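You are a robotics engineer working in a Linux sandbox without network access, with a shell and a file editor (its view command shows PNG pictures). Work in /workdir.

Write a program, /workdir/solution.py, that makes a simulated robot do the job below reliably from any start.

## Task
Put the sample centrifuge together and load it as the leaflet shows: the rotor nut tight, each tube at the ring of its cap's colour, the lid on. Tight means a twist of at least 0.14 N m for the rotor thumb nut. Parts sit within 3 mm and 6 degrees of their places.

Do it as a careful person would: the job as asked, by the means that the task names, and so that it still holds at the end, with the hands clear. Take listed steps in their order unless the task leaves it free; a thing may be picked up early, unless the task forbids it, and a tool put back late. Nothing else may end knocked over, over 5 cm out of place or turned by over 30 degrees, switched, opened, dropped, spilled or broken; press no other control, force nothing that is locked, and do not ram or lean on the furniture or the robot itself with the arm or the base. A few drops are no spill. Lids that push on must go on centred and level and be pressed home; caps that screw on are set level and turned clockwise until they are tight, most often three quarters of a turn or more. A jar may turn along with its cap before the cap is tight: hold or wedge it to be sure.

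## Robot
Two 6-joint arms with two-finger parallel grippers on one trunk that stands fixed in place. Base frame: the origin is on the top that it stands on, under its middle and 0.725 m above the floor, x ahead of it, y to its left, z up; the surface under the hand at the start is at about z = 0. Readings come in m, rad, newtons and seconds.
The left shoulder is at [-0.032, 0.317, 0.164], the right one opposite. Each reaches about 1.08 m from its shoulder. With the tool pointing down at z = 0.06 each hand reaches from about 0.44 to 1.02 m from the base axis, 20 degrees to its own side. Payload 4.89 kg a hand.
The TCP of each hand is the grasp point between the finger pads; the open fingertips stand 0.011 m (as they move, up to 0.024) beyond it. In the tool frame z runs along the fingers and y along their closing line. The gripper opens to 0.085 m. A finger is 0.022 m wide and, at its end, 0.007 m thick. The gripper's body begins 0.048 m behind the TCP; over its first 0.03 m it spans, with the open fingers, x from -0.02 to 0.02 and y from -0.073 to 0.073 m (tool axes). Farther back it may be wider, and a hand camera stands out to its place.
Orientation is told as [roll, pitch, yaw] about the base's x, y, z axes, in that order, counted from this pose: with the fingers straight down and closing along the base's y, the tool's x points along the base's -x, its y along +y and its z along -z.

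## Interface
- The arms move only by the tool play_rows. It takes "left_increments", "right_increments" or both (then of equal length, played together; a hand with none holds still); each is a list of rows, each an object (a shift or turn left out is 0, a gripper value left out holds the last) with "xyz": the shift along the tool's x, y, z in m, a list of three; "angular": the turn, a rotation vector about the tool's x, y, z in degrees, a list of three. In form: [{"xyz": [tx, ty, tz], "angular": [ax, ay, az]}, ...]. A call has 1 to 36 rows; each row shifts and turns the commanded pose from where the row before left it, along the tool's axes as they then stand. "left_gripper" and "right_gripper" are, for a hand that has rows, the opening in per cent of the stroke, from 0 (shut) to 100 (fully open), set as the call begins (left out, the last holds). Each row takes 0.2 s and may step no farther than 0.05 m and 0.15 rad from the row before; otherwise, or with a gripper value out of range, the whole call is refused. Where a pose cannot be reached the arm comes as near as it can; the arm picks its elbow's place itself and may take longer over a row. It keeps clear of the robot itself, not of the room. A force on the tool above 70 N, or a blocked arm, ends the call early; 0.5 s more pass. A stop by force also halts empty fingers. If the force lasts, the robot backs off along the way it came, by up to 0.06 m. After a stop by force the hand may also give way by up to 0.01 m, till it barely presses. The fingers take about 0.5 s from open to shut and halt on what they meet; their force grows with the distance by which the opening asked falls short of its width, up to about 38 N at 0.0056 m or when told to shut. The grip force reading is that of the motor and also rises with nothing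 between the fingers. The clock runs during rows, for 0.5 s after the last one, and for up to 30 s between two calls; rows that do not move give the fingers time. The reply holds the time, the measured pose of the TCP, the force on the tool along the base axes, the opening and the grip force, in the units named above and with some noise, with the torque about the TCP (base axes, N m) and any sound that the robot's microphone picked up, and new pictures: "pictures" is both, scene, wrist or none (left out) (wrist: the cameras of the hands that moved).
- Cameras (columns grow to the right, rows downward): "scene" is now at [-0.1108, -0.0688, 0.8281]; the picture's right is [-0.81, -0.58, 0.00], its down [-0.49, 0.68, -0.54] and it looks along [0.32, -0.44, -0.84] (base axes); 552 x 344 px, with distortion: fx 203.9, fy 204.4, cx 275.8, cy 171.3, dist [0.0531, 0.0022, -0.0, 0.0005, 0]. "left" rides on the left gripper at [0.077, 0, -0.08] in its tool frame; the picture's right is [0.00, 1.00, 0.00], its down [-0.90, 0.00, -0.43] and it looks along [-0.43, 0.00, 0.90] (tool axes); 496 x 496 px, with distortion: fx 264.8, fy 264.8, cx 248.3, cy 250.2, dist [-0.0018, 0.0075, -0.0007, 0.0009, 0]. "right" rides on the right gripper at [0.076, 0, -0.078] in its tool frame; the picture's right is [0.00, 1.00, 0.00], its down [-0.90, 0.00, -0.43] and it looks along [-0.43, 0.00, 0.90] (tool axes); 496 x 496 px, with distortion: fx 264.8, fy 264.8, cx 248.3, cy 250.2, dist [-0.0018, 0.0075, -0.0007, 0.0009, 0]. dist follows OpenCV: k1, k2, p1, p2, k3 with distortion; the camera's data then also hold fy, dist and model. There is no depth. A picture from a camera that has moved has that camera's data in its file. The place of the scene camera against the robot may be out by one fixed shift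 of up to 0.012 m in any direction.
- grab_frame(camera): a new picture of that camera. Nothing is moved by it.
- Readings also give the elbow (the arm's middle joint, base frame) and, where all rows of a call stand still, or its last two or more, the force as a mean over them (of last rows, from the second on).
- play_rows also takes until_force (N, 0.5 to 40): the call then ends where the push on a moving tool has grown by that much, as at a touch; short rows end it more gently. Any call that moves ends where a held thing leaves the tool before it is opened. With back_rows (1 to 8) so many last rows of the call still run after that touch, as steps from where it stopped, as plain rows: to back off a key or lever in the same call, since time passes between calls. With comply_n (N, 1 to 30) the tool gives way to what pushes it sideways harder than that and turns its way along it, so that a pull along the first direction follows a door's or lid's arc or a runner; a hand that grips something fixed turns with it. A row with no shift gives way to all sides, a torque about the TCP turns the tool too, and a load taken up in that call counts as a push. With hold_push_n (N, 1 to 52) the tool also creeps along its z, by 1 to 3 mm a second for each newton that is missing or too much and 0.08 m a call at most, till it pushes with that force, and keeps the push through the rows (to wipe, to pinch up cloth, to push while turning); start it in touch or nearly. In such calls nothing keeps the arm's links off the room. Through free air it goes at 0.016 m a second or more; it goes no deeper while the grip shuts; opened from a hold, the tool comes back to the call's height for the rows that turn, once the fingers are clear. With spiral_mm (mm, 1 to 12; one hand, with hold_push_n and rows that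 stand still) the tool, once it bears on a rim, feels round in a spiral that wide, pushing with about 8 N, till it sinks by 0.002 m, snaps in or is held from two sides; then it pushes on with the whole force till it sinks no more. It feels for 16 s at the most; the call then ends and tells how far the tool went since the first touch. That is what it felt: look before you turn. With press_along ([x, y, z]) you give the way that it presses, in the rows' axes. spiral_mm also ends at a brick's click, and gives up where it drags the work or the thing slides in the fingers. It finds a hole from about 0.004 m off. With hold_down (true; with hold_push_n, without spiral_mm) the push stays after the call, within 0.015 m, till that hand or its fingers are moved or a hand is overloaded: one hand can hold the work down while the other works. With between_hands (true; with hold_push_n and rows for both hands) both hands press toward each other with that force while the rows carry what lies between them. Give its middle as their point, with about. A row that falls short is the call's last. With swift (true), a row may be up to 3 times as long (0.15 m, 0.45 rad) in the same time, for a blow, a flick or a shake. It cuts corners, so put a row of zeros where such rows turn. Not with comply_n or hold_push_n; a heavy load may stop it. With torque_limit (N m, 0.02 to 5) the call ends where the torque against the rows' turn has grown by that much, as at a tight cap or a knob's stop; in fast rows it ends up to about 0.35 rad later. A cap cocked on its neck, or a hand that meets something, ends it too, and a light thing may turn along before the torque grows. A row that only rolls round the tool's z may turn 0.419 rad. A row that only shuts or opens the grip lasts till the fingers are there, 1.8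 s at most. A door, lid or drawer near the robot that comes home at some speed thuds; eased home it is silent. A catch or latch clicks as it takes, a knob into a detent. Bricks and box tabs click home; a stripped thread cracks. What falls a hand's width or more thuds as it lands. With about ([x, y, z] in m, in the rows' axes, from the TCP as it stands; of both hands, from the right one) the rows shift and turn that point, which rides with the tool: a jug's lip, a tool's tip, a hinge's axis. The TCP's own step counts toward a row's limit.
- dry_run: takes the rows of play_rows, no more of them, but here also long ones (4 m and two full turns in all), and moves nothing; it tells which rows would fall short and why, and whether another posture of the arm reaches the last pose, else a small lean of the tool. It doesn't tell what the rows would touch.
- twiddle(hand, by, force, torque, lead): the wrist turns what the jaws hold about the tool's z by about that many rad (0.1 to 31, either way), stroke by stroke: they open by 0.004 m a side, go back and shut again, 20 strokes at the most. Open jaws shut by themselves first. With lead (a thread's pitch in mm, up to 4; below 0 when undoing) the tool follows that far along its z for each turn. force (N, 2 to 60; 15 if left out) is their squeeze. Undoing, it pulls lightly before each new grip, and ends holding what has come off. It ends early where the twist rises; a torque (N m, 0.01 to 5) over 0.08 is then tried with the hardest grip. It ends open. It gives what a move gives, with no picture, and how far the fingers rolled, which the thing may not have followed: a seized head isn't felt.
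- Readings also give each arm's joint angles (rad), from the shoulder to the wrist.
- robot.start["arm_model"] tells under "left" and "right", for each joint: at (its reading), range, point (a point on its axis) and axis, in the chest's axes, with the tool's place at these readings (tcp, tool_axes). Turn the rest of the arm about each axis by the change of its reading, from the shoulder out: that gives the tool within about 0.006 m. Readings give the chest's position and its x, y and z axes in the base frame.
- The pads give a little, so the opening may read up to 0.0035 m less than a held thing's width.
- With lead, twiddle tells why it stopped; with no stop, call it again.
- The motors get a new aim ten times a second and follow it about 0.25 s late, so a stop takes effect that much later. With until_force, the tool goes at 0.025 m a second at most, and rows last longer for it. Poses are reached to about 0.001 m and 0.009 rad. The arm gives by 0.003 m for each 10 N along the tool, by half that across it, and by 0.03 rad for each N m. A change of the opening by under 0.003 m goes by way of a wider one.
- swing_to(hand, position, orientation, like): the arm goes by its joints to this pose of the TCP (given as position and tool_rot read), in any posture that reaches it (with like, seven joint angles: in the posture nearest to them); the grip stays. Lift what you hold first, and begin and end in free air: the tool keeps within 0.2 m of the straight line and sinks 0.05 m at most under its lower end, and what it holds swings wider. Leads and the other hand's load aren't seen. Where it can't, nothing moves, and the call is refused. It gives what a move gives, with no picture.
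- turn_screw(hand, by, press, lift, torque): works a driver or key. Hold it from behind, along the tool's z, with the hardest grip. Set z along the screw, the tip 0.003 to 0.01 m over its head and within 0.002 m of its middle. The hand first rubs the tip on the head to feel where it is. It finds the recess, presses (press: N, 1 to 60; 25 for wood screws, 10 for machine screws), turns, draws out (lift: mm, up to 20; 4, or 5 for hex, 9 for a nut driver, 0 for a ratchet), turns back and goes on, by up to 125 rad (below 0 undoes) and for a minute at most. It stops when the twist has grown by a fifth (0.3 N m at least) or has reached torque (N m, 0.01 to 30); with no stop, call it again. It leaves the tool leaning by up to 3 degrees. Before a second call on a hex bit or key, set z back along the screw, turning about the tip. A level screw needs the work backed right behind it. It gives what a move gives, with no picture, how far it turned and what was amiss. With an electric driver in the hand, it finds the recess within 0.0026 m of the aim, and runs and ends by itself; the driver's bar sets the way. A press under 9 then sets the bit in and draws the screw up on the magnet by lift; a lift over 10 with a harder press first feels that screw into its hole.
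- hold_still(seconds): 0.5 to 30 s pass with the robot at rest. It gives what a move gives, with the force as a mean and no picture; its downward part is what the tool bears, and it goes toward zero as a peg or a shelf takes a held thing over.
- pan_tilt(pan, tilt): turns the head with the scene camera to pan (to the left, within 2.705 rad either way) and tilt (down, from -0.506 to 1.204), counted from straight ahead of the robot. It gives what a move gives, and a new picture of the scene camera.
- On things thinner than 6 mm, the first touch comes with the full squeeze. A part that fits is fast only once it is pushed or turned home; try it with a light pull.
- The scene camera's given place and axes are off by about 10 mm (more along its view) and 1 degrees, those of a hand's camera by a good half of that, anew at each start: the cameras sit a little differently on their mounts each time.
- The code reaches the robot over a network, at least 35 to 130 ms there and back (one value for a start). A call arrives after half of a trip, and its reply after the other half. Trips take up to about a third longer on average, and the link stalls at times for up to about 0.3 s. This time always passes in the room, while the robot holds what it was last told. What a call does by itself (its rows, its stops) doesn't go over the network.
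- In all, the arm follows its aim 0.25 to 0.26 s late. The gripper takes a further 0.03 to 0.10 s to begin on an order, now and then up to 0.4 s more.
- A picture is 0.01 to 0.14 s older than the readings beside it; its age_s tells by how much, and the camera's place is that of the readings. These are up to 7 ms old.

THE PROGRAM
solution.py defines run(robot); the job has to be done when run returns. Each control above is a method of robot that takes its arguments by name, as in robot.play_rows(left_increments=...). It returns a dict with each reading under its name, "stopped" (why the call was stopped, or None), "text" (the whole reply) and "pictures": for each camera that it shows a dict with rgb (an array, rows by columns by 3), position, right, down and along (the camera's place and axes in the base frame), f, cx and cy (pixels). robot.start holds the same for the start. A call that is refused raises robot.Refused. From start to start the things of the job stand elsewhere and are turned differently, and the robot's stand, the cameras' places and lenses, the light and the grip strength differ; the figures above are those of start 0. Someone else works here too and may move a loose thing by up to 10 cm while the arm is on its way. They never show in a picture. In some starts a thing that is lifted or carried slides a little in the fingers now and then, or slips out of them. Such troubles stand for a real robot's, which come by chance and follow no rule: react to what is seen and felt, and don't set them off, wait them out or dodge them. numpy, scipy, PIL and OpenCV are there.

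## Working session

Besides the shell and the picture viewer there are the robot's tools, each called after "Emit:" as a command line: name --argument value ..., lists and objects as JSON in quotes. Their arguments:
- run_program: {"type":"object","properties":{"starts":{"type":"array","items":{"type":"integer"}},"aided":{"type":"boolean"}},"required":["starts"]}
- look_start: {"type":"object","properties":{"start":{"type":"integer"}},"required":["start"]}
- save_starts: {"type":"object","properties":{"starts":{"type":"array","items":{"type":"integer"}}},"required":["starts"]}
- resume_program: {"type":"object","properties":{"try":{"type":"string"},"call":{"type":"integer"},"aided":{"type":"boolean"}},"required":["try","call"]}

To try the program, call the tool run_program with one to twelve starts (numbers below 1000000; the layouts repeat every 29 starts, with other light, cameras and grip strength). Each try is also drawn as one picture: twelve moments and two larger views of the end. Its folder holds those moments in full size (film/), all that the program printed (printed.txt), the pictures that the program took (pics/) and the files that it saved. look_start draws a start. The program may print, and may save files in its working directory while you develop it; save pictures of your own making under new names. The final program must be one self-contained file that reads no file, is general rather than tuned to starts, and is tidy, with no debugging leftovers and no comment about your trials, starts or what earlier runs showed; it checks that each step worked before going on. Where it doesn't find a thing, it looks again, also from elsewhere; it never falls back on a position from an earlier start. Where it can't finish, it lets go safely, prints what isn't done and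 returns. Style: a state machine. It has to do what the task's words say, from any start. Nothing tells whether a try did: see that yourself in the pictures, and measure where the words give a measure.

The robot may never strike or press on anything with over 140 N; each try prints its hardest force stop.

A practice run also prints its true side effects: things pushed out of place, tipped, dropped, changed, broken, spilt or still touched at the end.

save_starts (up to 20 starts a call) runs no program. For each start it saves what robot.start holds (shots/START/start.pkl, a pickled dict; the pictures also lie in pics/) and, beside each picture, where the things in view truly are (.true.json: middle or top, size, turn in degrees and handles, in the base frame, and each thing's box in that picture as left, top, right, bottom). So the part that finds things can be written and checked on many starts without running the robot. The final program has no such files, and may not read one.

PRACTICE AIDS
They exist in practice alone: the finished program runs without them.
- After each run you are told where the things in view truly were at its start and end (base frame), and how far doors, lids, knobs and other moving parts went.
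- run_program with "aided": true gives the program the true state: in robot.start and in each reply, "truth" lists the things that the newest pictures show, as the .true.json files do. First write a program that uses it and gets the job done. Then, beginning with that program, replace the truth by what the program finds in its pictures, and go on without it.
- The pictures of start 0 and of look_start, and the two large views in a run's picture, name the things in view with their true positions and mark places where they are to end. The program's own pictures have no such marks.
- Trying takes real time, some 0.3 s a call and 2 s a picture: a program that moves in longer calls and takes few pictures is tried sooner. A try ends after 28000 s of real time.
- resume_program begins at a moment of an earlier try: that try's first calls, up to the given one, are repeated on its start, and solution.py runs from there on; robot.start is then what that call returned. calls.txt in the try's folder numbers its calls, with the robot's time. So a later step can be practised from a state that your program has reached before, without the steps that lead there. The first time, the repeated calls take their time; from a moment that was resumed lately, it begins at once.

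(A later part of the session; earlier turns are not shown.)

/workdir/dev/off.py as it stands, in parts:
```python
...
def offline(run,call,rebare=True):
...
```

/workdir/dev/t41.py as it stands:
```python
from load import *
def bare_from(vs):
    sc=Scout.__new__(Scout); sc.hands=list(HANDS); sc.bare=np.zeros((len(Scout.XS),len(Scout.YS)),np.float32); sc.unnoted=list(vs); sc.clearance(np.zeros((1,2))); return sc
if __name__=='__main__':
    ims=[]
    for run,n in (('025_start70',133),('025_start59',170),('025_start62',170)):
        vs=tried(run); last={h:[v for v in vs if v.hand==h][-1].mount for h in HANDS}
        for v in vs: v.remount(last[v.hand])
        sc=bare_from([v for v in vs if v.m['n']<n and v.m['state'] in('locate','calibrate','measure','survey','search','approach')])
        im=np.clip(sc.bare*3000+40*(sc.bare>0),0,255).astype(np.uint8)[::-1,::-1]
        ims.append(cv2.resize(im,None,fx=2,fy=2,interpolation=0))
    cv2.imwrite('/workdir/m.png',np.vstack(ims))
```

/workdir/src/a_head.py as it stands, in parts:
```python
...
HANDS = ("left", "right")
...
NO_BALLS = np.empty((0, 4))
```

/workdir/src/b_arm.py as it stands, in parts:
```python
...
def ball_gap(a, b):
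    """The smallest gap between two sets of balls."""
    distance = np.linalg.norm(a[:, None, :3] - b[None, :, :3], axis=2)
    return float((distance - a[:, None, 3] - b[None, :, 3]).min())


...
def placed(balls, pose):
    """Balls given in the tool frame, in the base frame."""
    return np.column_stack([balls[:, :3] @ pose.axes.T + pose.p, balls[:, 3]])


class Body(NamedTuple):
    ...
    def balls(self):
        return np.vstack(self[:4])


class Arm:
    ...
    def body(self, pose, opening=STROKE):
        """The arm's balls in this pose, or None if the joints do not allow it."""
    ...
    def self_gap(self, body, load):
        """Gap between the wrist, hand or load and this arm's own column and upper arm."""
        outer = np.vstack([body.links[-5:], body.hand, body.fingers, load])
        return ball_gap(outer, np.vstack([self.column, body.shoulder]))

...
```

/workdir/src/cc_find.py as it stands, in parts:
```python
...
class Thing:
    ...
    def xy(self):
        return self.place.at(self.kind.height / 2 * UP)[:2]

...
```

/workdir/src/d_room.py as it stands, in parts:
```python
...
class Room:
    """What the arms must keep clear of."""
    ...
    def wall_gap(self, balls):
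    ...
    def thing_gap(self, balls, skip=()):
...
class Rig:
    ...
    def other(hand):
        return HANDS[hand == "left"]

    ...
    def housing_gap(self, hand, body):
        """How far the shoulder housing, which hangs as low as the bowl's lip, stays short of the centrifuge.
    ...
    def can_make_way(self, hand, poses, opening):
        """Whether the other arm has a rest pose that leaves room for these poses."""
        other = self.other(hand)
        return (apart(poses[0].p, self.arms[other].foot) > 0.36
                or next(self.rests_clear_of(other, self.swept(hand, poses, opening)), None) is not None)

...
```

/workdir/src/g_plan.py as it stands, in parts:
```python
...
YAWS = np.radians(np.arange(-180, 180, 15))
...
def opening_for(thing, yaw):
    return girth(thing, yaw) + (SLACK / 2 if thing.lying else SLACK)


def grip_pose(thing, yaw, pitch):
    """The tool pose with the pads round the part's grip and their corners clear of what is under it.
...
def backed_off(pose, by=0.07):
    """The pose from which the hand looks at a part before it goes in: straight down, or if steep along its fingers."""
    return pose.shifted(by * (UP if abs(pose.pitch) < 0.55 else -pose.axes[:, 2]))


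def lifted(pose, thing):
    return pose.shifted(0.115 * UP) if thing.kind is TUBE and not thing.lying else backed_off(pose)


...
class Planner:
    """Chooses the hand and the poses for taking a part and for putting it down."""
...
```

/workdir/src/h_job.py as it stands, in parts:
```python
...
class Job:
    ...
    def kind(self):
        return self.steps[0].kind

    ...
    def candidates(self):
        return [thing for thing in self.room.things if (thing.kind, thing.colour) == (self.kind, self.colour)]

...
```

Emit:
run_program --starts '[118,119,122,123,124,125,126,128,139]'

```text
start 118: the program ran to its end; ended at 659 s after 213 calls; force stops 0; side effects: none; picture: runs/032_start118/film.png
truly, at the start (base frame, m): rotor middle [0.288, 0.197, 0.013], turned -65.0 degrees; clamp washer middle [0.073, 0.195, 0.005], turned -7.0 degrees; steel bucket middle [0.078, -0.307, 0.032], turned 171.0 degrees; red capped tube middle [0.351, -0.329, 0.056], turned -80.0 degrees; steel bucket middle [0.46, -0.414, 0.032], turned 77.0 degrees; blue capped tube middle [0.331, -0.208, 0.056], turned -80.0 degrees; steel bucket middle [0.297, -0.529, 0.032], turned -165.0 degrees; yellow capped tube middle [0.338, -0.249, 0.056], turned -80.0 degrees; steel bucket middle [0.432, -0.204, 0.032], turned 124.0 degrees; red capped tube middle [0.365, -0.41, 0.056], turned -80.0 degrees; steel bucket middle [0.189, -0.297, 0.032], turned -30.0 degrees; blue capped tube middle [0.345, -0.289, 0.056], turned -80.0 degrees; steel bucket middle [0.11, -0.061, 0.032], turned -90.0 degrees; yellow capped tube middle [0.358, -0.37, 0.056], turned -80.0 degrees; dome lid middle [0.512, 0.222, 0.05], turned -90.0 degrees; rotor thumb nut middle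 [0.213, 0.38, 0.008], turned 34.0 degrees
truly, at the end (base frame, m): rotor middle [0.33, -0.04, 0.116], turned -89.0 degrees; clamp washer middle [0.331, -0.04, 0.134], turned -35.0 degrees; red capped tube middle [0.351, -0.329, 0.056], turned -80.0 degrees; steel bucket middle [0.46, -0.414, 0.032], turned 77.0 degrees; blue capped tube middle [0.331, -0.208, 0.056], turned -80.0 degrees; yellow capped tube middle [0.338, -0.249, 0.056], turned -80.0 degrees; steel bucket middle [0.432, -0.204, 0.032], turned 124.0 degrees; red capped tube middle [0.365, -0.41, 0.056], turned -80.0 degrees; steel bucket middle [0.189, -0.297, 0.032], turned -30.0 degrees; blue capped tube middle [0.345, -0.289, 0.056], turned -80.0 degrees; steel bucket middle [0.11, -0.061, 0.032], turned -90.0 degrees; yellow capped tube middle [0.358, -0.37, 0.056], turned -80.0 degrees; dome lid middle [0.512, 0.222, 0.05], turned -90.0 degrees; rotor thumb nut middle [0.143, 0.387, 0.008], turned 33.0 degrees; purple filter middle [0.325, 0.448, 0.009], turned -90.0 degrees; blue filter middle [0.265, 0.448, 0.009], turned -90.0 degrees
grip: the nut was not between the fingers
#113 moved nut [-70.   7.   0.]
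Not done: nut, bucket 1, bucket 2, bucket 3, bucket 4, bucket 5, bucket 6, tube 1, tube 2, tube 3, tube 4, tube 5, tube 6, lid
calls 213 time 659.4 pics 85 cpu 177

start 119: the program ran to its end; ended at 1049 s after 375 calls; force stops 0; side effects: none; picture: runs/032_start119/film.png
truly, at the start (base frame, m): rotor middle [0.175, 0.233, 0.013], turned -85.0 degrees; clamp washer middle [0.196, 0.433, 0.005], turned 66.0 degrees; steel bucket middle [0.089, -0.001, 0.032], turned -105.0 degrees; red capped tube middle [0.293, -0.253, 0.056], turned -84.0 degrees; steel bucket middle [0.366, -0.235, 0.032], turned 133.0 degrees; blue capped tube middle [0.279, -0.131, 0.056], turned -84.0 degrees; steel bucket middle [0.203, -0.298, 0.032], turned -150.0 degrees; yellow capped tube middle [0.284, -0.172, 0.056], turned -84.0 degrees; steel bucket middle [0.198, -0.178, 0.032], turned 34.0 degrees; red capped tube middle [0.302, -0.335, 0.056], turned -84.0 degrees; steel bucket middle [0.406, -0.366, 0.032], turned 103.0 degrees; blue capped tube middle [0.288, -0.212, 0.056], turned -84.0 degrees; steel bucket middle [0.221, -0.395, 0.032], turned 163.0 degrees; yellow capped tube middle [0.297, -0.294, 0.056], turned -84.0 degrees; dome lid middle [0.388, 0.266, 0.05], turned -93.0 degrees; rotor thumb nut middle [0.173, 0.366, 0.008], turned 41.0 degrees
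truly, at the end (base frame, m): rotor middle [0.23, 0.01, 0.116], turned -94.0 degrees; clamp washer middle [0.23, 0.01, 0.134], turned 126.0 degrees; steel bucket middle [0.204, -0.028, 0.09], turned -88.0 degrees; red capped tube middle [0.183, 0.014, 0.112], turned 168.0 degrees; steel bucket middle [0.183, 0.013, 0.09], turned -67.0 degrees; blue capped tube middle [0.255, 0.048, 0.112], turned 2.0 degrees; steel bucket middle [0.251, -0.032, 0.09], turned -136.0 degrees; yellow capped tube middle [0.25, -0.031, 0.112], turned -71.0 degrees; steel bucket middle [0.277, 0.007, 0.09], turned 90.0 degrees; red capped tube middle [0.278, 0.007, 0.112], turned -13.0 degrees; steel bucket middle [0.21, 0.052, 0.09], turned -128.0 degrees; blue capped tube middle [0.204, -0.028, 0.112], turned -148.0 degrees; steel bucket middle [0.256, 0.049, 0.09], turned 164.0 degrees; yellow capped tube middle [0.21, 0.051, 0.112], turned 33.0 degrees; dome lid middle [0.23, 0.01, 0.145], turned -139.0 degrees; rotor thumb nut middle [0.23, 0.01, 0.146], turned 176.0 degrees
grip: the rotor was not between the fingers
#66 moved rotor [-90. -38.   0.]
#120 slid nut [ 0.   0.1 -1.3] -0.145 0.85
Done: the centrifuge is loaded and shut.
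calls 375 time 1049.4 pics 79 cpu 148

start 122: the program ran to its end; ended at 920 s after 318 calls; force stops 0; side effects: none; picture: runs/032_start122/film.png
truly, at the start (base frame, m): rotor middle [0.252, 0.234, 0.013], turned -76.0 degrees; clamp washer middle [0.157, -0.083, 0.005], turned 144.0 degrees; steel bucket middle [0.292, -0.457, 0.032], turned 129.0 degrees; red capped tube middle [0.367, -0.263, 0.056], turned -104.0 degrees; steel bucket middle [0.461, -0.081, 0.032], turned 31.0 degrees; blue capped tube middle [0.398, -0.144, 0.056], turned -104.0 degrees; steel bucket middle [0.468, -0.32, 0.032], turned -143.0 degrees; yellow capped tube middle [0.388, -0.184, 0.056], turned -104.0 degrees; steel bucket middle [0.146, -0.171, 0.032], turned 117.0 degrees; red capped tube middle [0.347, -0.343, 0.056], turned -104.0 degrees; steel bucket middle [0.432, -0.403, 0.032], turned -1.0 degrees; blue capped tube middle [0.378, -0.224, 0.056], turned -104.0 degrees; steel bucket middle [0.196, -0.271, 0.032], turned -51.0 degrees; yellow capped tube middle [0.357, -0.303, 0.056], turned -104.0 degrees; dome lid middle [0.48, 0.245, 0.05], turned -90.0 degrees; rotor thumb nut middle [0.403, 0.381, 0.008], turned 129.0 degrees
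truly, at the end (base frame, m): rotor middle [0.33, 0.01, 0.116], turned -89.0 degrees; clamp washer middle [0.33, 0.01, 0.134], turned 63.0 degrees; steel bucket middle [0.307, -0.031, 0.09], turned 98.0 degrees; red capped tube middle [0.376, 0.01, 0.112], turned -173.0 degrees; steel bucket middle [0.355, -0.031, 0.09], turned 159.0 degrees; blue capped tube middle [0.308, -0.03, 0.112], turned -178.0 degrees; steel bucket middle [0.377, 0.01, 0.09], turned -144.0 degrees; yellow capped tube middle [0.306, 0.049, 0.112], turned -58.0 degrees; steel bucket middle [0.283, 0.008, 0.09], turned 11.0 degrees; red capped tube middle [0.284, 0.009, 0.112], turned 16.0 degrees; steel bucket middle [0.353, 0.051, 0.09], turned -12.0 degrees; blue capped tube middle [0.352, 0.051, 0.112], turned -58.0 degrees; steel bucket middle [0.306, 0.049, 0.09], turned 157.0 degrees; yellow capped tube middle [0.355, -0.03, 0.112], turned -159.0 degrees; dome lid middle [0.331, 0.009, 0.145], turned -135.0 degrees; rotor thumb nut middle [0.33, 0.01, 0.146], turned 176.0 degrees
#53 slid rotor [ 0.  -0.   1.2] 0.0 0.91
Done: the centrifuge is loaded and shut.
calls 318 time 919.6 pics 69 cpu 105

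start 123: the program ran to its end; ended at 1018 s after 355 calls; force stops 0; side effects: none; picture: runs/032_start123/film.png
truly, at the start (base frame, m): rotor middle [0.214, 0.226, 0.013], turned -72.0 degrees; clamp washer middle [0.12, 0.09, 0.005], turned -113.0 degrees; steel bucket middle [0.124, -0.118, 0.032], turned -73.0 degrees; red capped tube middle [0.306, -0.267, 0.056], turned -83.0 degrees; steel bucket middle [0.42, -0.071, 0.032], turned 140.0 degrees; blue capped tube middle [0.292, -0.145, 0.056], turned -83.0 degrees; steel bucket middle [0.458, -0.425, 0.032], turned 94.0 degrees; yellow capped tube middle [0.296, -0.186, 0.056], turned -83.0 degrees; steel bucket middle [0.053, -0.144, 0.032], turned -70.0 degrees; red capped tube middle [0.316, -0.348, 0.056], turned -83.0 degrees; steel bucket middle [0.416, -0.262, 0.032], turned 174.0 degrees; blue capped tube middle [0.301, -0.226, 0.056], turned -83.0 degrees; steel bucket middle [0.402, -0.188, 0.032], turned -69.0 degrees; yellow capped tube middle [0.311, -0.308, 0.056], turned -83.0 degrees; dome lid middle [0.459, 0.257, 0.05], turned 176.0 degrees; rotor thumb nut middle [0.19, 0.362, 0.008], turned 12.0 degrees
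truly, at the end (base frame, m): rotor middle [0.28, 0.01, 0.116], turned -88.0 degrees; clamp washer middle [0.28, 0.009, 0.134], turned -8.0 degrees; steel bucket middle [0.255, 0.05, 0.09], turned 127.0 degrees; red capped tube middle [0.233, 0.008, 0.112], turned 174.0 degrees; steel bucket middle [0.305, -0.029, 0.09], turned -95.0 degrees; blue capped tube middle [0.301, 0.051, 0.112], turned 20.0 degrees; steel bucket middle [0.259, -0.032, 0.09], turned -127.0 degrees; yellow capped tube middle [0.305, -0.029, 0.112], turned -65.0 degrees; steel bucket middle [0.301, 0.051, 0.09], turned 81.0 degrees; red capped tube middle [0.326, 0.012, 0.112], turned -6.0 degrees; steel bucket middle [0.232, 0.008, 0.09], turned 1.0 degrees; blue capped tube middle [0.259, -0.032, 0.112], turned -142.0 degrees; steel bucket middle [0.326, 0.012, 0.09], turned -77.0 degrees; yellow capped tube middle [0.254, 0.05, 0.112], turned 40.0 degrees; dome lid middle [0.28, 0.009, 0.145], turned 131.0 degrees; rotor thumb nut middle [0.28, 0.01, 0.146], turned 72.0 degrees
#96 stopped in row 3 (left hand): the held thing left the tool; the commanded pose is now the measured one
set_down: the nut is no longer in the fingers: stopped in row 3 (left hand): the held thing left the tool; the commanded pose is now the measured one
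Done: the centrifuge is loaded and shut.
calls 355 time 1017.7 pics 75 cpu 132

start 124: the program ran to its end; ended at 953 s after 356 calls; force stops 0; side effects: none; picture: runs/032_start124/film.png
truly, at the start (base frame, m): rotor middle [0.184, 0.225, 0.013], turned -29.0 degrees; clamp washer middle [0.331, 0.413, 0.005], turned -90.0 degrees; red capped tube middle [0.374, -0.258, 0.056], turned -86.0 degrees; steel bucket middle [0.192, 0.074, 0.032], turned -54.0 degrees; blue capped tube middle [0.364, -0.135, 0.056], turned -86.0 degrees; steel bucket middle [0.452, -0.168, 0.032], turned 150.0 degrees; yellow capped tube middle [0.367, -0.176, 0.056], turned -86.0 degrees; steel bucket middle [0.117, -0.057, 0.032], turned 44.0 degrees; red capped tube middle [0.38, -0.339, 0.056], turned -86.0 degrees; steel bucket middle [0.464, -0.226, 0.032], turned 160.0 degrees; blue capped tube middle [0.37, -0.217, 0.056], turned -86.0 degrees; steel bucket middle [0.415, -0.404, 0.032], turned 78.0 degrees; yellow capped tube middle [0.377, -0.299, 0.056], turned -86.0 degrees; dome lid middle [0.535, 0.262, 0.05], turned -90.0 degrees; rotor thumb nut middle [0.349, 0.226, 0.008], turned -136.0 degrees; tube holder middle [0.372, -0.237, 0.021], turned -86.0 degrees
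truly, at the end (base frame, m): rotor middle [0.33, 0.01, 0.116], turned -91.0 degrees; clamp washer middle [0.33, 0.01, 0.134], turned -134.0 degrees; steel bucket middle [0.306, -0.031, 0.09], turned 34.0 degrees; red capped tube middle [0.284, 0.011, 0.112], turned 4.0 degrees; steel bucket middle [0.283, 0.01, 0.09], turned 107.0 degrees; blue capped tube middle [0.306, -0.031, 0.112], turned -177.0 degrees; steel bucket middle [0.307, 0.051, 0.09], turned -109.0 degrees; yellow capped tube middle [0.353, -0.031, 0.112], turned -70.0 degrees; steel bucket middle [0.353, -0.032, 0.09], turned 56.0 degrees; red capped tube middle [0.377, 0.01, 0.112], turned -10.0 degrees; steel bucket middle [0.377, 0.01, 0.09], turned -154.0 degrees; blue capped tube middle [0.354, 0.049, 0.112], turned -40.0 degrees; steel bucket middle [0.354, 0.05, 0.09], turned 57.0 degrees; yellow capped tube middle [0.307, 0.051, 0.112], turned 32.0 degrees; dome lid middle [0.331, 0.009, 0.145], turned -135.0 degrees; rotor thumb nut middle [0.33, 0.01, 0.146], turned -77.0 degrees
#57 slid rotor [-0.2  0.   1.1] 0.002 0.94
grip: the nut was not between the fingers
#91 moved nut [-67. -49.   0.]
Done: the centrifuge is loaded and shut.
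calls 356 time 953.3 pics 72 cpu 112

start 125: the program ran to its end; ended at 988 s after 347 calls; force stops 0; side effects: none; picture: runs/032_start125/film.png
truly, at the start (base frame, m): rotor middle [0.188, -0.084, 0.013], turned -32.0 degrees; clamp washer middle [0.333, -0.176, 0.005], turned -122.0 degrees; steel bucket middle [0.416, -0.51, 0.032], turned 63.0 degrees; red capped tube middle [0.334, -0.604, 0.056], turned -94.0 degrees; steel bucket middle [0.18, -0.512, 0.032], turned 75.0 degrees; blue capped tube middle [0.344, -0.481, 0.056], turned -94.0 degrees; steel bucket middle [0.068, -0.652, 0.032], turned -110.0 degrees; yellow capped tube middle [0.34, -0.522, 0.056], turned -94.0 degrees; steel bucket middle [0.154, -0.288, 0.032], turned -50.0 degrees; red capped tube middle [0.328, -0.686, 0.056], turned -94.0 degrees; steel bucket middle [0.436, -0.613, 0.032], turned -97.0 degrees; blue capped tube middle [0.337, -0.563, 0.056], turned -94.0 degrees; steel bucket middle [0.393, -0.807, 0.032], turned 6.0 degrees; yellow capped tube middle [0.331, -0.645, 0.056], turned -94.0 degrees; dome lid middle [0.495, -0.049, 0.05], turned -172.0 degrees; rotor thumb nut middle [0.23, 0.064, 0.008], turned 88.0 degrees
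truly, at the end (base frame, m): rotor middle [0.33, -0.34, 0.116], turned -90.0 degrees; clamp washer middle [0.33, -0.34, 0.134], turned -65.0 degrees; steel bucket middle [0.283, -0.34, 0.09], turned -88.0 degrees; red capped tube middle [0.284, -0.34, 0.112], turned 176.0 degrees; steel bucket middle [0.306, -0.381, 0.09], turned 168.0 degrees; blue capped tube middle [0.307, -0.381, 0.112], turned 177.0 degrees; steel bucket middle [0.353, -0.381, 0.09], turned -5.0 degrees; yellow capped tube middle [0.306, -0.301, 0.112], turned 115.0 degrees; steel bucket middle [0.353, -0.3, 0.09], turned 88.0 degrees; red capped tube middle [0.377, -0.341, 0.112], turned -9.0 degrees; steel bucket middle [0.376, -0.34, 0.09], turned -51.0 degrees; blue capped tube middle [0.354, -0.3, 0.112], turned 26.0 degrees; steel bucket middle [0.307, -0.3, 0.09], turned 162.0 degrees; yellow capped tube middle [0.352, -0.38, 0.112], turned -95.0 degrees; dome lid middle [0.331, -0.34, 0.145], turned 144.0 degrees; rotor thumb nut middle [0.33, -0.34, 0.146], turned -16.0 degrees
grip: the washer was not between the fingers
#80 moved washer [ 60. -25.   0.]
Done: the centrifuge is loaded and shut.
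calls 347 time 987.7 pics 73 cpu 99

start 126: the program ran to its end; ended at 957 s after 338 calls; force stops 0; side effects: none; picture: runs/032_start126/film.png
truly, at the start (base frame, m): rotor middle [0.223, 0.162, 0.013], turned -108.0 degrees; clamp washer middle [0.191, 0.309, 0.005], turned 57.0 degrees; steel bucket middle [0.127, -0.167, 0.032], turned -152.0 degrees; red capped tube middle [0.352, -0.359, 0.056], turned -80.0 degrees; steel bucket middle [0.473, -0.293, 0.032], turned -134.0 degrees; blue capped tube middle [0.33, -0.238, 0.056], turned -80.0 degrees; steel bucket middle [0.459, -0.203, 0.032], turned -119.0 degrees; yellow capped tube middle [0.337, -0.278, 0.056], turned -80.0 degrees; steel bucket middle [0.472, -0.143, 0.032], turned -121.0 degrees; red capped tube middle [0.367, -0.439, 0.056], turned -80.0 degrees; steel bucket middle [0.445, -0.354, 0.032], turned -33.0 degrees; blue capped tube middle [0.345, -0.318, 0.056], turned -80.0 degrees; yellow capped tube middle [0.359, -0.399, 0.056], turned -80.0 degrees; dome lid middle [0.514, 0.258, 0.05], turned -77.0 degrees; rotor thumb nut middle [0.343, 0.226, 0.008], turned 54.0 degrees; centrifuge leaflet middle [0.624, -0.15, 0.133], turned -90.0 degrees
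truly, at the end (base frame, m): rotor middle [0.33, -0.04, 0.116], turned -87.0 degrees; clamp washer middle [0.33, -0.04, 0.134], turned 73.0 degrees; steel bucket middle [0.377, -0.038, 0.09], turned -69.0 degrees; red capped tube middle [0.376, -0.038, 0.112], turned -2.0 degrees; steel bucket middle [0.283, -0.042, 0.09], turned 39.0 degrees; blue capped tube middle [0.352, 0.001, 0.112], turned -32.0 degrees; steel bucket middle [0.305, -0.001, 0.09], turned -42.0 degrees; yellow capped tube middle [0.305, -0.002, 0.112], turned 117.0 degrees; steel bucket middle [0.352, 0.002, 0.09], turned -62.0 degrees; red capped tube middle [0.284, -0.042, 0.112], turned 162.0 degrees; steel bucket middle [0.355, -0.079, 0.09], turned -76.0 degrees; blue capped tube middle [0.308, -0.081, 0.112], turned 163.0 degrees; steel bucket middle [0.308, -0.081, 0.09], turned -153.0 degrees; yellow capped tube middle [0.355, -0.079, 0.112], turned -121.0 degrees; dome lid middle [0.33, -0.041, 0.145], turned -122.0 degrees; rotor thumb nut middle [0.33, -0.04, 0.146], turned 25.0 degrees
#50 moved rotor [ 64. -19.   0.]
#52 moved rotor [11. -4.  0.]
Done: the centrifuge is loaded and shut.
calls 338 time 956.9 pics 72 cpu 110

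start 128: the program ran to its end; ended at 944 s after 340 calls; force stops 0; side effects: none; picture: runs/032_start128/film.png
truly, at the start (base frame, m): rotor middle [0.288, 0.159, 0.013], turned -69.0 degrees; clamp washer middle [0.244, 0.354, 0.005], turned -50.0 degrees; steel bucket middle [0.484, 0.077, 0.032], turned -130.0 degrees; red capped tube middle [0.368, -0.329, 0.056], turned -89.0 degrees; steel bucket middle [0.457, -0.262, 0.032], turned 63.0 degrees; blue capped tube middle [0.365, -0.206, 0.056], turned -89.0 degrees; steel bucket middle [0.463, -0.095, 0.032], turned -167.0 degrees; yellow capped tube middle [0.366, -0.247, 0.056], turned -89.0 degrees; steel bucket middle [0.334, -0.493, 0.032], turned 57.0 degrees; red capped tube middle [0.37, -0.411, 0.056], turned -89.0 degrees; steel bucket middle [0.487, -0.189, 0.032], turned 57.0 degrees; blue capped tube middle [0.367, -0.288, 0.056], turned -89.0 degrees; steel bucket middle [0.503, -0.414, 0.032], turned 159.0 degrees; yellow capped tube middle [0.369, -0.37, 0.056], turned -89.0 degrees; dome lid middle [0.508, 0.215, 0.05], turned -88.0 degrees; rotor thumb nut middle [0.068, 0.258, 0.008], turned 140.0 degrees
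truly, at the end (base frame, m): rotor middle [0.33, -0.04, 0.116], turned -91.0 degrees; clamp washer middle [0.33, -0.04, 0.134], turned -35.0 degrees; steel bucket middle [0.307, 0.001, 0.09], turned -70.0 degrees; red capped tube middle [0.377, -0.04, 0.112], turned 0.0 degrees; steel bucket middle [0.377, -0.041, 0.09], turned 65.0 degrees; blue capped tube middle [0.354, 0.0, 0.112], turned -44.0 degrees; steel bucket middle [0.353, -0.081, 0.09], turned -50.0 degrees; yellow capped tube middle [0.353, -0.081, 0.112], turned 120.0 degrees; steel bucket middle [0.354, 0.0, 0.09], turned 161.0 degrees; red capped tube middle [0.283, -0.04, 0.112], turned -172.0 degrees; steel bucket middle [0.284, -0.039, 0.09], turned -144.0 degrees; blue capped tube middle [0.307, -0.079, 0.112], turned 151.0 degrees; steel bucket middle [0.306, -0.08, 0.09], turned 59.0 degrees; yellow capped tube middle [0.307, 0.002, 0.112], turned 45.0 degrees; dome lid middle [0.331, -0.041, 0.145], turned -119.0 degrees; rotor thumb nut middle [0.33, -0.04, 0.146], turned 127.0 degrees
Done: the centrifuge is loaded and shut.
calls 340 time 943.5 pics 71 cpu 113

start 139: the program ran to its end; ended at 912 s after 313 calls; force stops 0; side effects: none; picture: runs/032_start139/film.png
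truly, at the start (base frame, m): rotor middle [0.267, -0.272, 0.013], turned -94.0 degrees; clamp washer middle [0.286, -0.115, 0.005], turned 35.0 degrees; steel bucket middle [0.427, -0.724, 0.032], turned -115.0 degrees; red capped tube middle [0.343, -0.804, 0.056], turned -86.0 degrees; steel bucket middle [0.14, -0.559, 0.032], turned 85.0 degrees; blue capped tube middle [0.334, -0.681, 0.056], turned -86.0 degrees; steel bucket middle [0.371, -0.962, 0.032], turned 157.0 degrees; yellow capped tube middle [0.337, -0.722, 0.056], turned -86.0 degrees; steel bucket middle [0.091, -0.85, 0.032], turned -169.0 degrees; red capped tube middle [0.349, -0.885, 0.056], turned -86.0 degrees; steel bucket middle [0.174, -0.99, 0.032], turned 86.0 degrees; blue capped tube middle [0.34, -0.763, 0.056], turned -86.0 degrees; steel bucket middle [0.078, -0.721, 0.032], turned -143.0 degrees; yellow capped tube middle [0.346, -0.844, 0.056], turned -86.0 degrees; dome lid middle [0.488, -0.32, 0.05], turned -101.0 degrees; rotor thumb nut middle [0.498, -0.151, 0.008], turned 134.0 degrees
truly, at the end (base frame, m): rotor middle [0.331, -0.54, 0.116], turned -89.0 degrees; clamp washer middle [0.33, -0.54, 0.134], turned -42.0 degrees; steel bucket middle [0.354, -0.58, 0.09], turned -115.0 degrees; red capped tube middle [0.376, -0.538, 0.112], turned -10.0 degrees; steel bucket middle [0.353, -0.499, 0.09], turned 162.0 degrees; blue capped tube middle [0.353, -0.499, 0.112], turned 20.0 degrees; steel bucket middle [0.306, -0.499, 0.09], turned -33.0 degrees; yellow capped tube middle [0.353, -0.579, 0.112], turned -70.0 degrees; steel bucket middle [0.284, -0.54, 0.09], turned 114.0 degrees; red capped tube middle [0.285, -0.54, 0.112], turned 169.0 degrees; steel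 bucket middle [0.377, -0.539, 0.09], turned -179.0 degrees; blue capped tube middle [0.308, -0.58, 0.112], turned -130.0 degrees; steel bucket middle [0.308, -0.58, 0.09], turned -154.0 degrees; yellow capped tube middle [0.306, -0.499, 0.112], turned 91.0 degrees; dome lid middle [0.331, -0.54, 0.145], turned -146.0 degrees; rotor thumb nut middle [0.33, -0.54, 0.146], turned 76.0 degrees
#129 slid bucket [-1.  -0.1  5.9] -0.009 0.85
Done: the centrifuge is loaded and shut.
calls 313 time 912.2 pics 69 cpu 218
```

```bash
cd /workdir; grep -v '^    #' runs/032_start118/log.txt | cut -c1-220 | sed -n 20,90p
```

```text
APPROACH [washer] #86 t=293 cpu=107
  spot ([0.0736, 0.195, 0.0], [0.2, 0.2, 0.0], np.float64(1.0))
GRIP [washer] #90 t=305 cpu=109
CARRY [washer] #94 t=314 cpu=109
  in_hand washer d [-0.5 -0.   0.5] turn [0.    0.004 0.   ] match 0.91
FIT [washer] #96 t=318 cpu=110
CHECK [washer] #101 t=327 cpu=110
  home True washer d [ 0.4 -0.   0. ] z 0.129 match 0.81 shown 1.00
CHOOSE [nut] #102 t=328 cpu=110
  plan 5.26 left [0.2129 0.3797]  -3.14 -0.35 True
APPROACH [nut] #102 t=328 cpu=110
  spot ([0.213, 0.3799, 0.0], [0.2, 0.2, 0.0], np.float64(0.93))
GRIP [nut] #105 t=338 cpu=111
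  TROUBLE the nut was not between the fingers
RECOVER [nut] #110 t=347 cpu=111
CHOOSE [nut] #111 t=350 cpu=111
  plan 10.81 left [0.213  0.3799]  -0.79 0.52 False
APPROACH [nut] #111 t=350 cpu=114
  spot ([0.1427, 0.3867, 0.0], [-70.3, 6.8, 0.0], np.float64(0.75))
CHOOSE [nut] #113 t=361 cpu=114
INSPECT [nut] #113 t=361 cpu=115
  cands []
CHOOSE [nut] #113 t=361 cpu=117
SEARCH [nut] #113 t=361 cpu=117
  cands [(0.1435, 0.3874, np.False_, 0.93)]
CHOOSE [nut] #123 t=388 cpu=120
INSPECT [nut] #123 t=388 cpu=121
  cands []
CHOOSE [nut] #123 t=388 cpu=122
SEARCH [nut] #123 t=388 cpu=122
  cands [(0.1433, 0.3869, np.False_, 0.94)]
CHOOSE [nut] #131 t=413 cpu=125
INSPECT [nut] #131 t=413 cpu=126
  cands []
CHOOSE [nut] #131 t=413 cpu=127
SEARCH [nut] #131 t=413 cpu=127
  cands [(0.1432, 0.3871, np.False_, 0.94)]
CHOOSE [nut] #139 t=437 cpu=130
INSPECT [nut] #139 t=437 cpu=131
  cands []
CHOOSE [nut] #139 t=437 cpu=133
SEARCH [nut] #139 t=437 cpu=133
  cands [(0.1433, 0.3874, np.False_, 0.93)]
CHOOSE [nut] #147 t=461 cpu=136
INSPECT [nut] #147 t=461 cpu=136
  cands []
CHOOSE [nut] #147 t=461 cpu=137
SEARCH [nut] #147 t=461 cpu=137
  cands [(0.1423, 0.3865, np.False_, 0.92)]
CHOOSE [nut] #155 t=485 cpu=140
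INSPECT [nut] #155 t=485 cpu=141
  cands []
CHOOSE [nut] #155 t=485 cpu=142
SEARCH [nut] #155 t=485 cpu=142
  cands [(0.1431, 0.3863, np.False_, 0.92)]
CHOOSE [nut] #163 t=509 cpu=145
INSPECT [nut] #163 t=509 cpu=146
  cands []
CHOOSE [nut] #163 t=509 cpu=147
SEARCH [nut] #163 t=509 cpu=147
  cands [(0.1435, 0.3872, np.False_, 0.94)]
CHOOSE [nut] #171 t=533 cpu=150
INSPECT [nut] #171 t=533 cpu=151
  cands []
CHOOSE [nut] #171 t=533 cpu=152
SEARCH [nut] #171 t=533 cpu=152
  cands [(0.1431, 0.3868, np.False_, 0.94)]
CHOOSE [nut] #179 t=557 cpu=155
INSPECT [nut] #179 t=557 cpu=156
  cands []
CHOOSE [nut] #179 t=557 cpu=157
```

View /workdir/runs/032_start118/film.png

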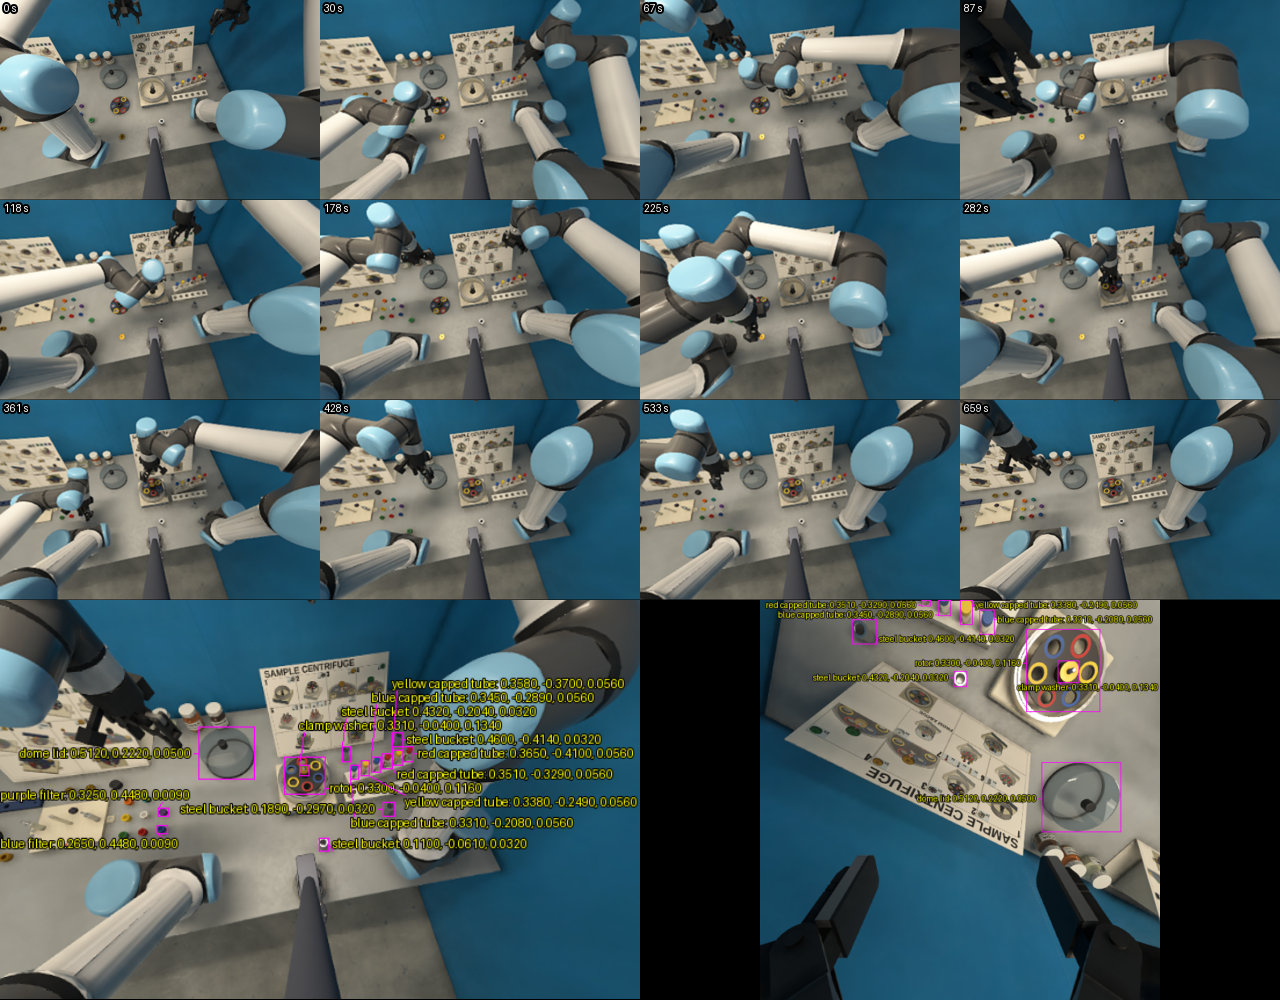

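```bash
cd /workdir; cat src/b_arm.py; cat dev/off.py; cat dev/t58.py
```

```text
# ---------------------------------------------------------------- poses and arms

STROKE = 0.085
TIP = 0.0235                                    # fingertips beyond the TCP, when half shut or less
PAD = 0.011                                     # half the width of a finger
LENS = np.array([0.077, 0.0, -0.08])            # hand camera in the tool frame


class Pose(NamedTuple):
    """A tool pose with a level closing line; a positive pitch brings the camera on top."""
    p: np.ndarray
    yaw: float = 0.0
    pitch: float = 0.0

    @property
    def axes(self):
        cy, sy = math.cos(self.yaw), math.sin(self.yaw)
        cp, sp = math.cos(self.pitch), math.sin(self.pitch)
        return np.array([[-cy * cp, -sy, -cy * sp], [-sy * cp, cy, -sy * sp], [sp, 0.0, -cp]])

    @property
    def frame(self):
        return Place(self.p, self.axes)

    def shifted(self, by):
        return self._replace(p=self.p + by)

    def at_height(self, z):
        return self._replace(p=point(self.p, z))


class Place(NamedTuple):
    """Where a thing is: its origin (of a part, the middle of its underside), and its axes as columns."""
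    origin: np.ndarray
    axes: np.ndarray

    @classmethod
    def upright(cls, xy, z, yaw=0.0):
        return cls(point(xy, z), Rotation.from_rotvec(yaw * UP).as_matrix())

    @property
    def yaw(self):
        return bearing(self.axes[:, 0])

    def at(self, local):
        """Points of the part in the frame that the place is given in."""
        return np.asarray(local) @ self.axes.T + self.origin

    def within(self, frame):
        return Place((self.origin - frame.origin) @ frame.axes, frame.axes.T @ self.axes)

    def carried_by(self, frame):
        return Place(frame.at(self.origin), frame.axes @ self.axes)

    def changed(self, change, pivot=0.0):
        """Shifted along its own axes, and turned about them at the height of the pivot."""
        axes = self.axes @ Rotation.from_rotvec(change[3:]).as_matrix()
        return Place(self.at(change[:3] + pivot * UP) - pivot * axes[:, 2], axes)


def point(xy, z):
    return np.array([xy[0], xy[1], z], float)


def heading(angle):
    return np.array([math.cos(angle), math.sin(angle), 0.0])


def bearing(vector):
    return math.atan2(vector[1], vector[0])


def wrap(angle, period=2 * math.pi):
    return (angle + period / 2) % period - period / 2


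def apart(a, b):
    """Level distance between two points."""
    return math.hypot(a[0] - b[0], a[1] - b[1])


def ramp(value, low, high):
    """0 at low and 1 at high, with a straight line between."""
    return float(np.clip((value - low) / (high - low), 0, 1))


def chain(start, end, radius, count):
    """Balls (x, y, z, radius) strung along a line."""
    balls = np.empty((count, 4))
    balls[:, :3] = start + np.linspace(0, 1, count)[:, None] * np.subtract(end, start)
    balls[:, 3] = radius
    return balls


def ball_gap(a, b):
    """The smallest gap between two sets of balls."""
    distance = np.linalg.norm(a[:, None, :3] - b[None, :, :3], axis=2)
    return float((distance - a[:, None, 3] - b[None, :, 3]).min())


def hidden(eye, points, balls):
    """Which points lie behind one of the balls, as seen from the eye."""
    rays = points - eye
    length = np.linalg.norm(rays, axis=1, keepdims=True)
    centres = balls[:, :3] - eye
    ahead = (rays / length) @ centres.T
    along = np.clip(ahead, 0, length)
    return ((centres ** 2).sum(1) - 2 * along * ahead + along ** 2 < balls[:, 3] ** 2).any(axis=1)


def placed(balls, pose):
    """Balls given in the tool frame, in the base frame."""
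    return np.column_stack([balls[:, :3] @ pose.axes.T + pose.p, balls[:, 3]])


class Body(NamedTuple):
    """An arm in one pose, as balls."""
    shoulder: np.ndarray
    links: np.ndarray
    hand: np.ndarray
    fingers: np.ndarray
    roll: float
    aside: np.ndarray           # the way that the shoulder housing points

    @property
    def balls(self):
        return np.vstack(self[:4])


class Arm:
    """Inverse kinematics of one arm in its elbow-up posture. The two arms mirror each other."""
    SHOULDER_Z, UPPER, FORE, OFFSET, WRIST, TOOL = 0.164, 0.425, 0.392, 0.134, 0.1, 0.242
    HAND = np.array([[0, 0, -0.115, 0.042], [0, 0, -0.155, 0.042], [0, 0, -0.2, 0.042],
                     [0.082, 0, -0.097, 0.027], [0.055, 0, -0.12, 0.018], [-0.04, 0, -0.095, 0.021],
                     [0, 0, -0.07, 0.024], [0, 0.04, -0.068, 0.023], [0, -0.04, -0.068, 0.023]])

    def __init__(self, name, model):
        self.side = 1.0 if name == "right" else -1.0
        self.foot = point(model["point"][0], 0.0)
        self.column = np.vstack([chain(self.foot + 0.055 * UP, self.foot, 0.095, 1),     # with the controller's margin
                                 chain(self.foot + 0.11 * UP, self.foot + 0.18 * UP, 0.075, 3)])

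    def azimuth(self, pose):
        """Bearing and distance of the wrist from the arm's own axis."""
        wrist = pose.p - self.TOOL * pose.axes[:, 2] - self.foot
        return bearing(wrist), math.hypot(wrist[0], wrist[1])

    def body(self, pose, opening=STROKE):
        """The arm's balls in this pose, or None if the joints do not allow it."""
        axes = pose.axes
        along = axes[:, 2]
        wrist = pose.p - self.TOOL * along
        direction, radius = self.azimuth(pose)
        if radius < self.OFFSET + 0.015:
            return None
        ahead = heading(direction - self.side * math.asin(self.OFFSET / radius))
        aside = self.side * np.array([-ahead[1], ahead[0], 0.0])
        pitching = math.hypot(along @ ahead, along[2])
        if pitching < 0.35 or along[2] > 0.05:
            return None
        stub = (-along[2] * ahead + (along @ ahead) * UP) / pitching
        hub = self.foot + self.SHOULDER_Z * UP
        knuckle = wrist - self.WRIST * stub
        out, up = (knuckle - hub) @ ahead, knuckle[2] - self.SHOULDER_Z
        span = math.hypot(out, up)
        if not 0.159 < span < 0.795:
            return None
        fold = math.acos((self.UPPER ** 2 + span ** 2 - self.FORE ** 2) / (2 * self.UPPER * span))
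        lean = math.atan2(out, up) - fold
        roll = math.atan2(stub @ axes[:, 1], -stub @ axes[:, 0])
        if lean < -1.55 or abs(roll) > 2.9:
            return None
        elbow = hub + self.UPPER * (math.sin(lean) * ahead + math.cos(lean) * UP)
        shoulder = np.vstack([chain(hub + 0.04 * aside, hub + 0.158 * aside, 0.061, 4),
                              chain(hub + 0.138 * aside, elbow + 0.138 * aside, 0.052, 10)])
        links = np.vstack([chain(elbow + 0.02 * aside, elbow + 0.15 * aside, 0.07, 4),
                           chain(elbow + 0.007 * aside, knuckle - 0.127 * aside, 0.041, 10),
                           chain(knuckle - 0.147 * aside, knuckle, 0.042, 4),
                           chain(knuckle, wrist + 0.01 * stub, 0.043, 3),
                           chain(wrist, wrist - 0.025 * along, 0.043, 2)])
        half = opening / 2
        finger = np.array([[0, half + 0.003, TIP - 0.008, 0.01], [0, half + 0.005, 0, 0.012],
                           [0, half + 0.01, -0.02, 0.015], [0, half + 0.013, -0.042, 0.02]])
        fingers = np.vstack([finger, finger * [1, -1, 1, 1]])
        return Body(shoulder, links, placed(self.HAND, pose), placed(fingers, pose), roll, aside)

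    def self_gap(self, body, load):
        """Gap between the wrist, hand or load and this arm's own column and upper arm."""
        outer = np.vstack([body.links[-5:], body.hand, body.fingers, load])
        return ball_gap(outer, np.vstack([self.column, body.shoulder]))

    def sweep(self, start, end, step):
        """Poses from start to end that swing round the arm's axis instead of cutting across it."""
        ends = []
        for pose in (start, end):
            direction, radius = self.azimuth(pose)
            direction = wrap(direction)
            plane = direction - self.side * math.asin(min(1.0, self.OFFSET / radius))
            yaw = plane + wrap(pose.yaw - plane)
            ends.append(np.array([direction, radius, pose.p[2], yaw, pose.pitch]))
        change = np.abs(ends[1] - ends[0])
        length = math.hypot(change[0] * max(ends[0][1], ends[1][1]), *change[1:3])
        count = math.ceil(max((length + self.TOOL * (change[4] + change[3] * abs(end.pitch))) / step,
                              math.hypot(*change[3:]) / (3.2 * step), 1))
        poses = []
        for direction, radius, z, yaw, pitch in np.linspace(*ends, count + 1)[1:]:
            tool = self.TOOL * Pose(UP, yaw, pitch).axes[:, 2]
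            poses.append(Pose(point(self.foot + radius * heading(direction) + tool, z), yaw, pitch))
        return poses

# offline job from a snapshot
from load import *
import time
exec(open('/workdir/dev/log.py').read())
from t41 import bare_from
class Fake:
    Refused=KeyError
def offline(run,call,rebare=True):
    snaps,bare,am=pickle.load(open(f'/workdir/runs/{run}/snaps.pkl','rb'))
    S=dict(snaps[call],bare=bare,arm_model=am); r=Fake()
    r.start={'left_position':[0.3,0.6,0.5],'left_tool_rot':[0,0,0.6],'right_position':[0.35,-0.6,0.36],'right_tool_rot':[0,0,-0.6],'left_width':.085,'right_width':.085,'left_joint angles':[0]*7,'right_joint angles':[0]*7}
    job=restored(r,S)
    if rebare:
        vs=tried(run)
        for v in vs: v.remount(S['mounts'][v.hand])
        job.scout.bare=bare_from([v for v in vs if v.m['n']<=call and v.m['state'] in('locate','calibrate','measure','survey','search','approach')]).bare
    return job
def show(p): return p and (round(p.cost,1),p.hand,p.thing.xy.round(3).tolist(),round(float(p.pose.yaw),2),p.pose.pitch,p.direct)
from t13 import *
job=setup(28,(.33,-.04),[(WASHER,(.157,.372))]); rig=job.rig; arm=rig.arms['left']
for pitch,flip,b in ((1.0,0,-.45),(0.7,0,-.45),(0.5,0,-.45),(0.7,1,-.45),(0.5,1,-.45),(0.35,1,-.45),(0,0,-.45),(0,1,-.45)):
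    out=[]
    for z in (0.03, 0.04, 0.05, 0.06, 0.07, 0.08, 0.095, 0.11, 0.14):
        for r in np.arange(0.3,0.05,-0.001):
            B=arm.body(Pose(point(arm.foot + r * heading(b), z), b + math.pi * flip, -pitch if flip else pitch),0.0515)
            if B is None or arm.self_gap(B,NO_BALLS)<0.008: break
        out.append('%.3f%s'%(r,'*' if B is None else ' '))
    print(pitch,flip,*out)
for s,b,c in ((28,(.33,-.04),(.157,.372)),(22,(.33,-.44),(.1497,-.4871))):
    job=setup(s,b,[(WASHER,c)]); t=job.room.things[0]; job.scout.bare[:]=0.1
    for h in HANDS:
        g=sorted(job.planner.grips(h,t,sum(Planner.PITCHES,())),key=lambda g:g[0])
        print(s,h,[(round(c,1),round(math.degrees(p.yaw)),p.pitch) for c,p in g[:10]])
```

```bash
cd /workdir/dev; cat > t60.py <<'E'
from off import *
job=offline('032_start118',123); rig=job.rig; pl=job.planner; room=job.room
print([(h,a.foot) for h,a in rig.arms.items()])
t=job.candidates()[0]; print(t.xy, [(x.kind.name,x.xy.round(3)) for x in room.things], room.clutter)
def parts(hand,pose,opening,load,skip):
    arm=rig.arms[hand]; body=arm.body(pose,opening)
    if body is None: return None
    load=placed(load,pose); ends,middle=np.vstack([body.fingers,load]),np.vstack([body.links,body.hand]); balls=np.vstack([body.shoulder,middle,ends]); others=rig.arms[rig.other(hand)].column
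    return dict(wall=room.wall_gap(balls[:len(balls)-len(load)]),tm=room.thing_gap(middle),ts=room.thing_gap(body.shoulder,[room.base]),te=room.thing_gap(ends,skip)+.008,clut=float((middle[:,2]-middle[:,3]).min())-room.clutter+.015,hous=rig.housing_gap(hand,body),self=arm.self_gap(body,load)-.008,oth=ball_gap(balls,np.vstack([others,Room.POLE]))-.008)
for h in HANDS:
  for pitch in sum(Planner.PITCHES,())+(1.05,1.15):
    best=None
    for yaw in YAWS:
        pose=grip_pose(t,yaw,pitch); o=opening_for(t,yaw)
        ps=[parts(h,p,o,NO_BALLS,[t]) for p in (pose,backed_off(pose,.03),lifted(pose,t))]
        if all(ps):
            m=min((min(p.values()),min(p,key=p.get),i) for i,p in enumerate(ps))
            if best is None or m[0]>best[0][0]: best=(m,round(math.degrees(yaw)),rig.can_make_way(h,[pose,lifted(pose,t)],o))
    if best: print(h,pitch,'%.4f'%best[0][0],best[0][1:],best[1:])
E
python3 t60.py
```

```text
[('left', array([0.06, 0.42, 0.  ])), ('right', array([ 0.06, -0.42,  0.  ]))]Traceback (most recent call last):
  File "/workdir/dev/t60.py", line 4, in <module>
    t=job.candidates()[0]; print(t.xy, [(x.kind.name,x.xy.round(3)) for x in room.things], room.clutter)
      ~~~~~~~~~~~~~~~~^^^
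IndexError: list index out of range
```

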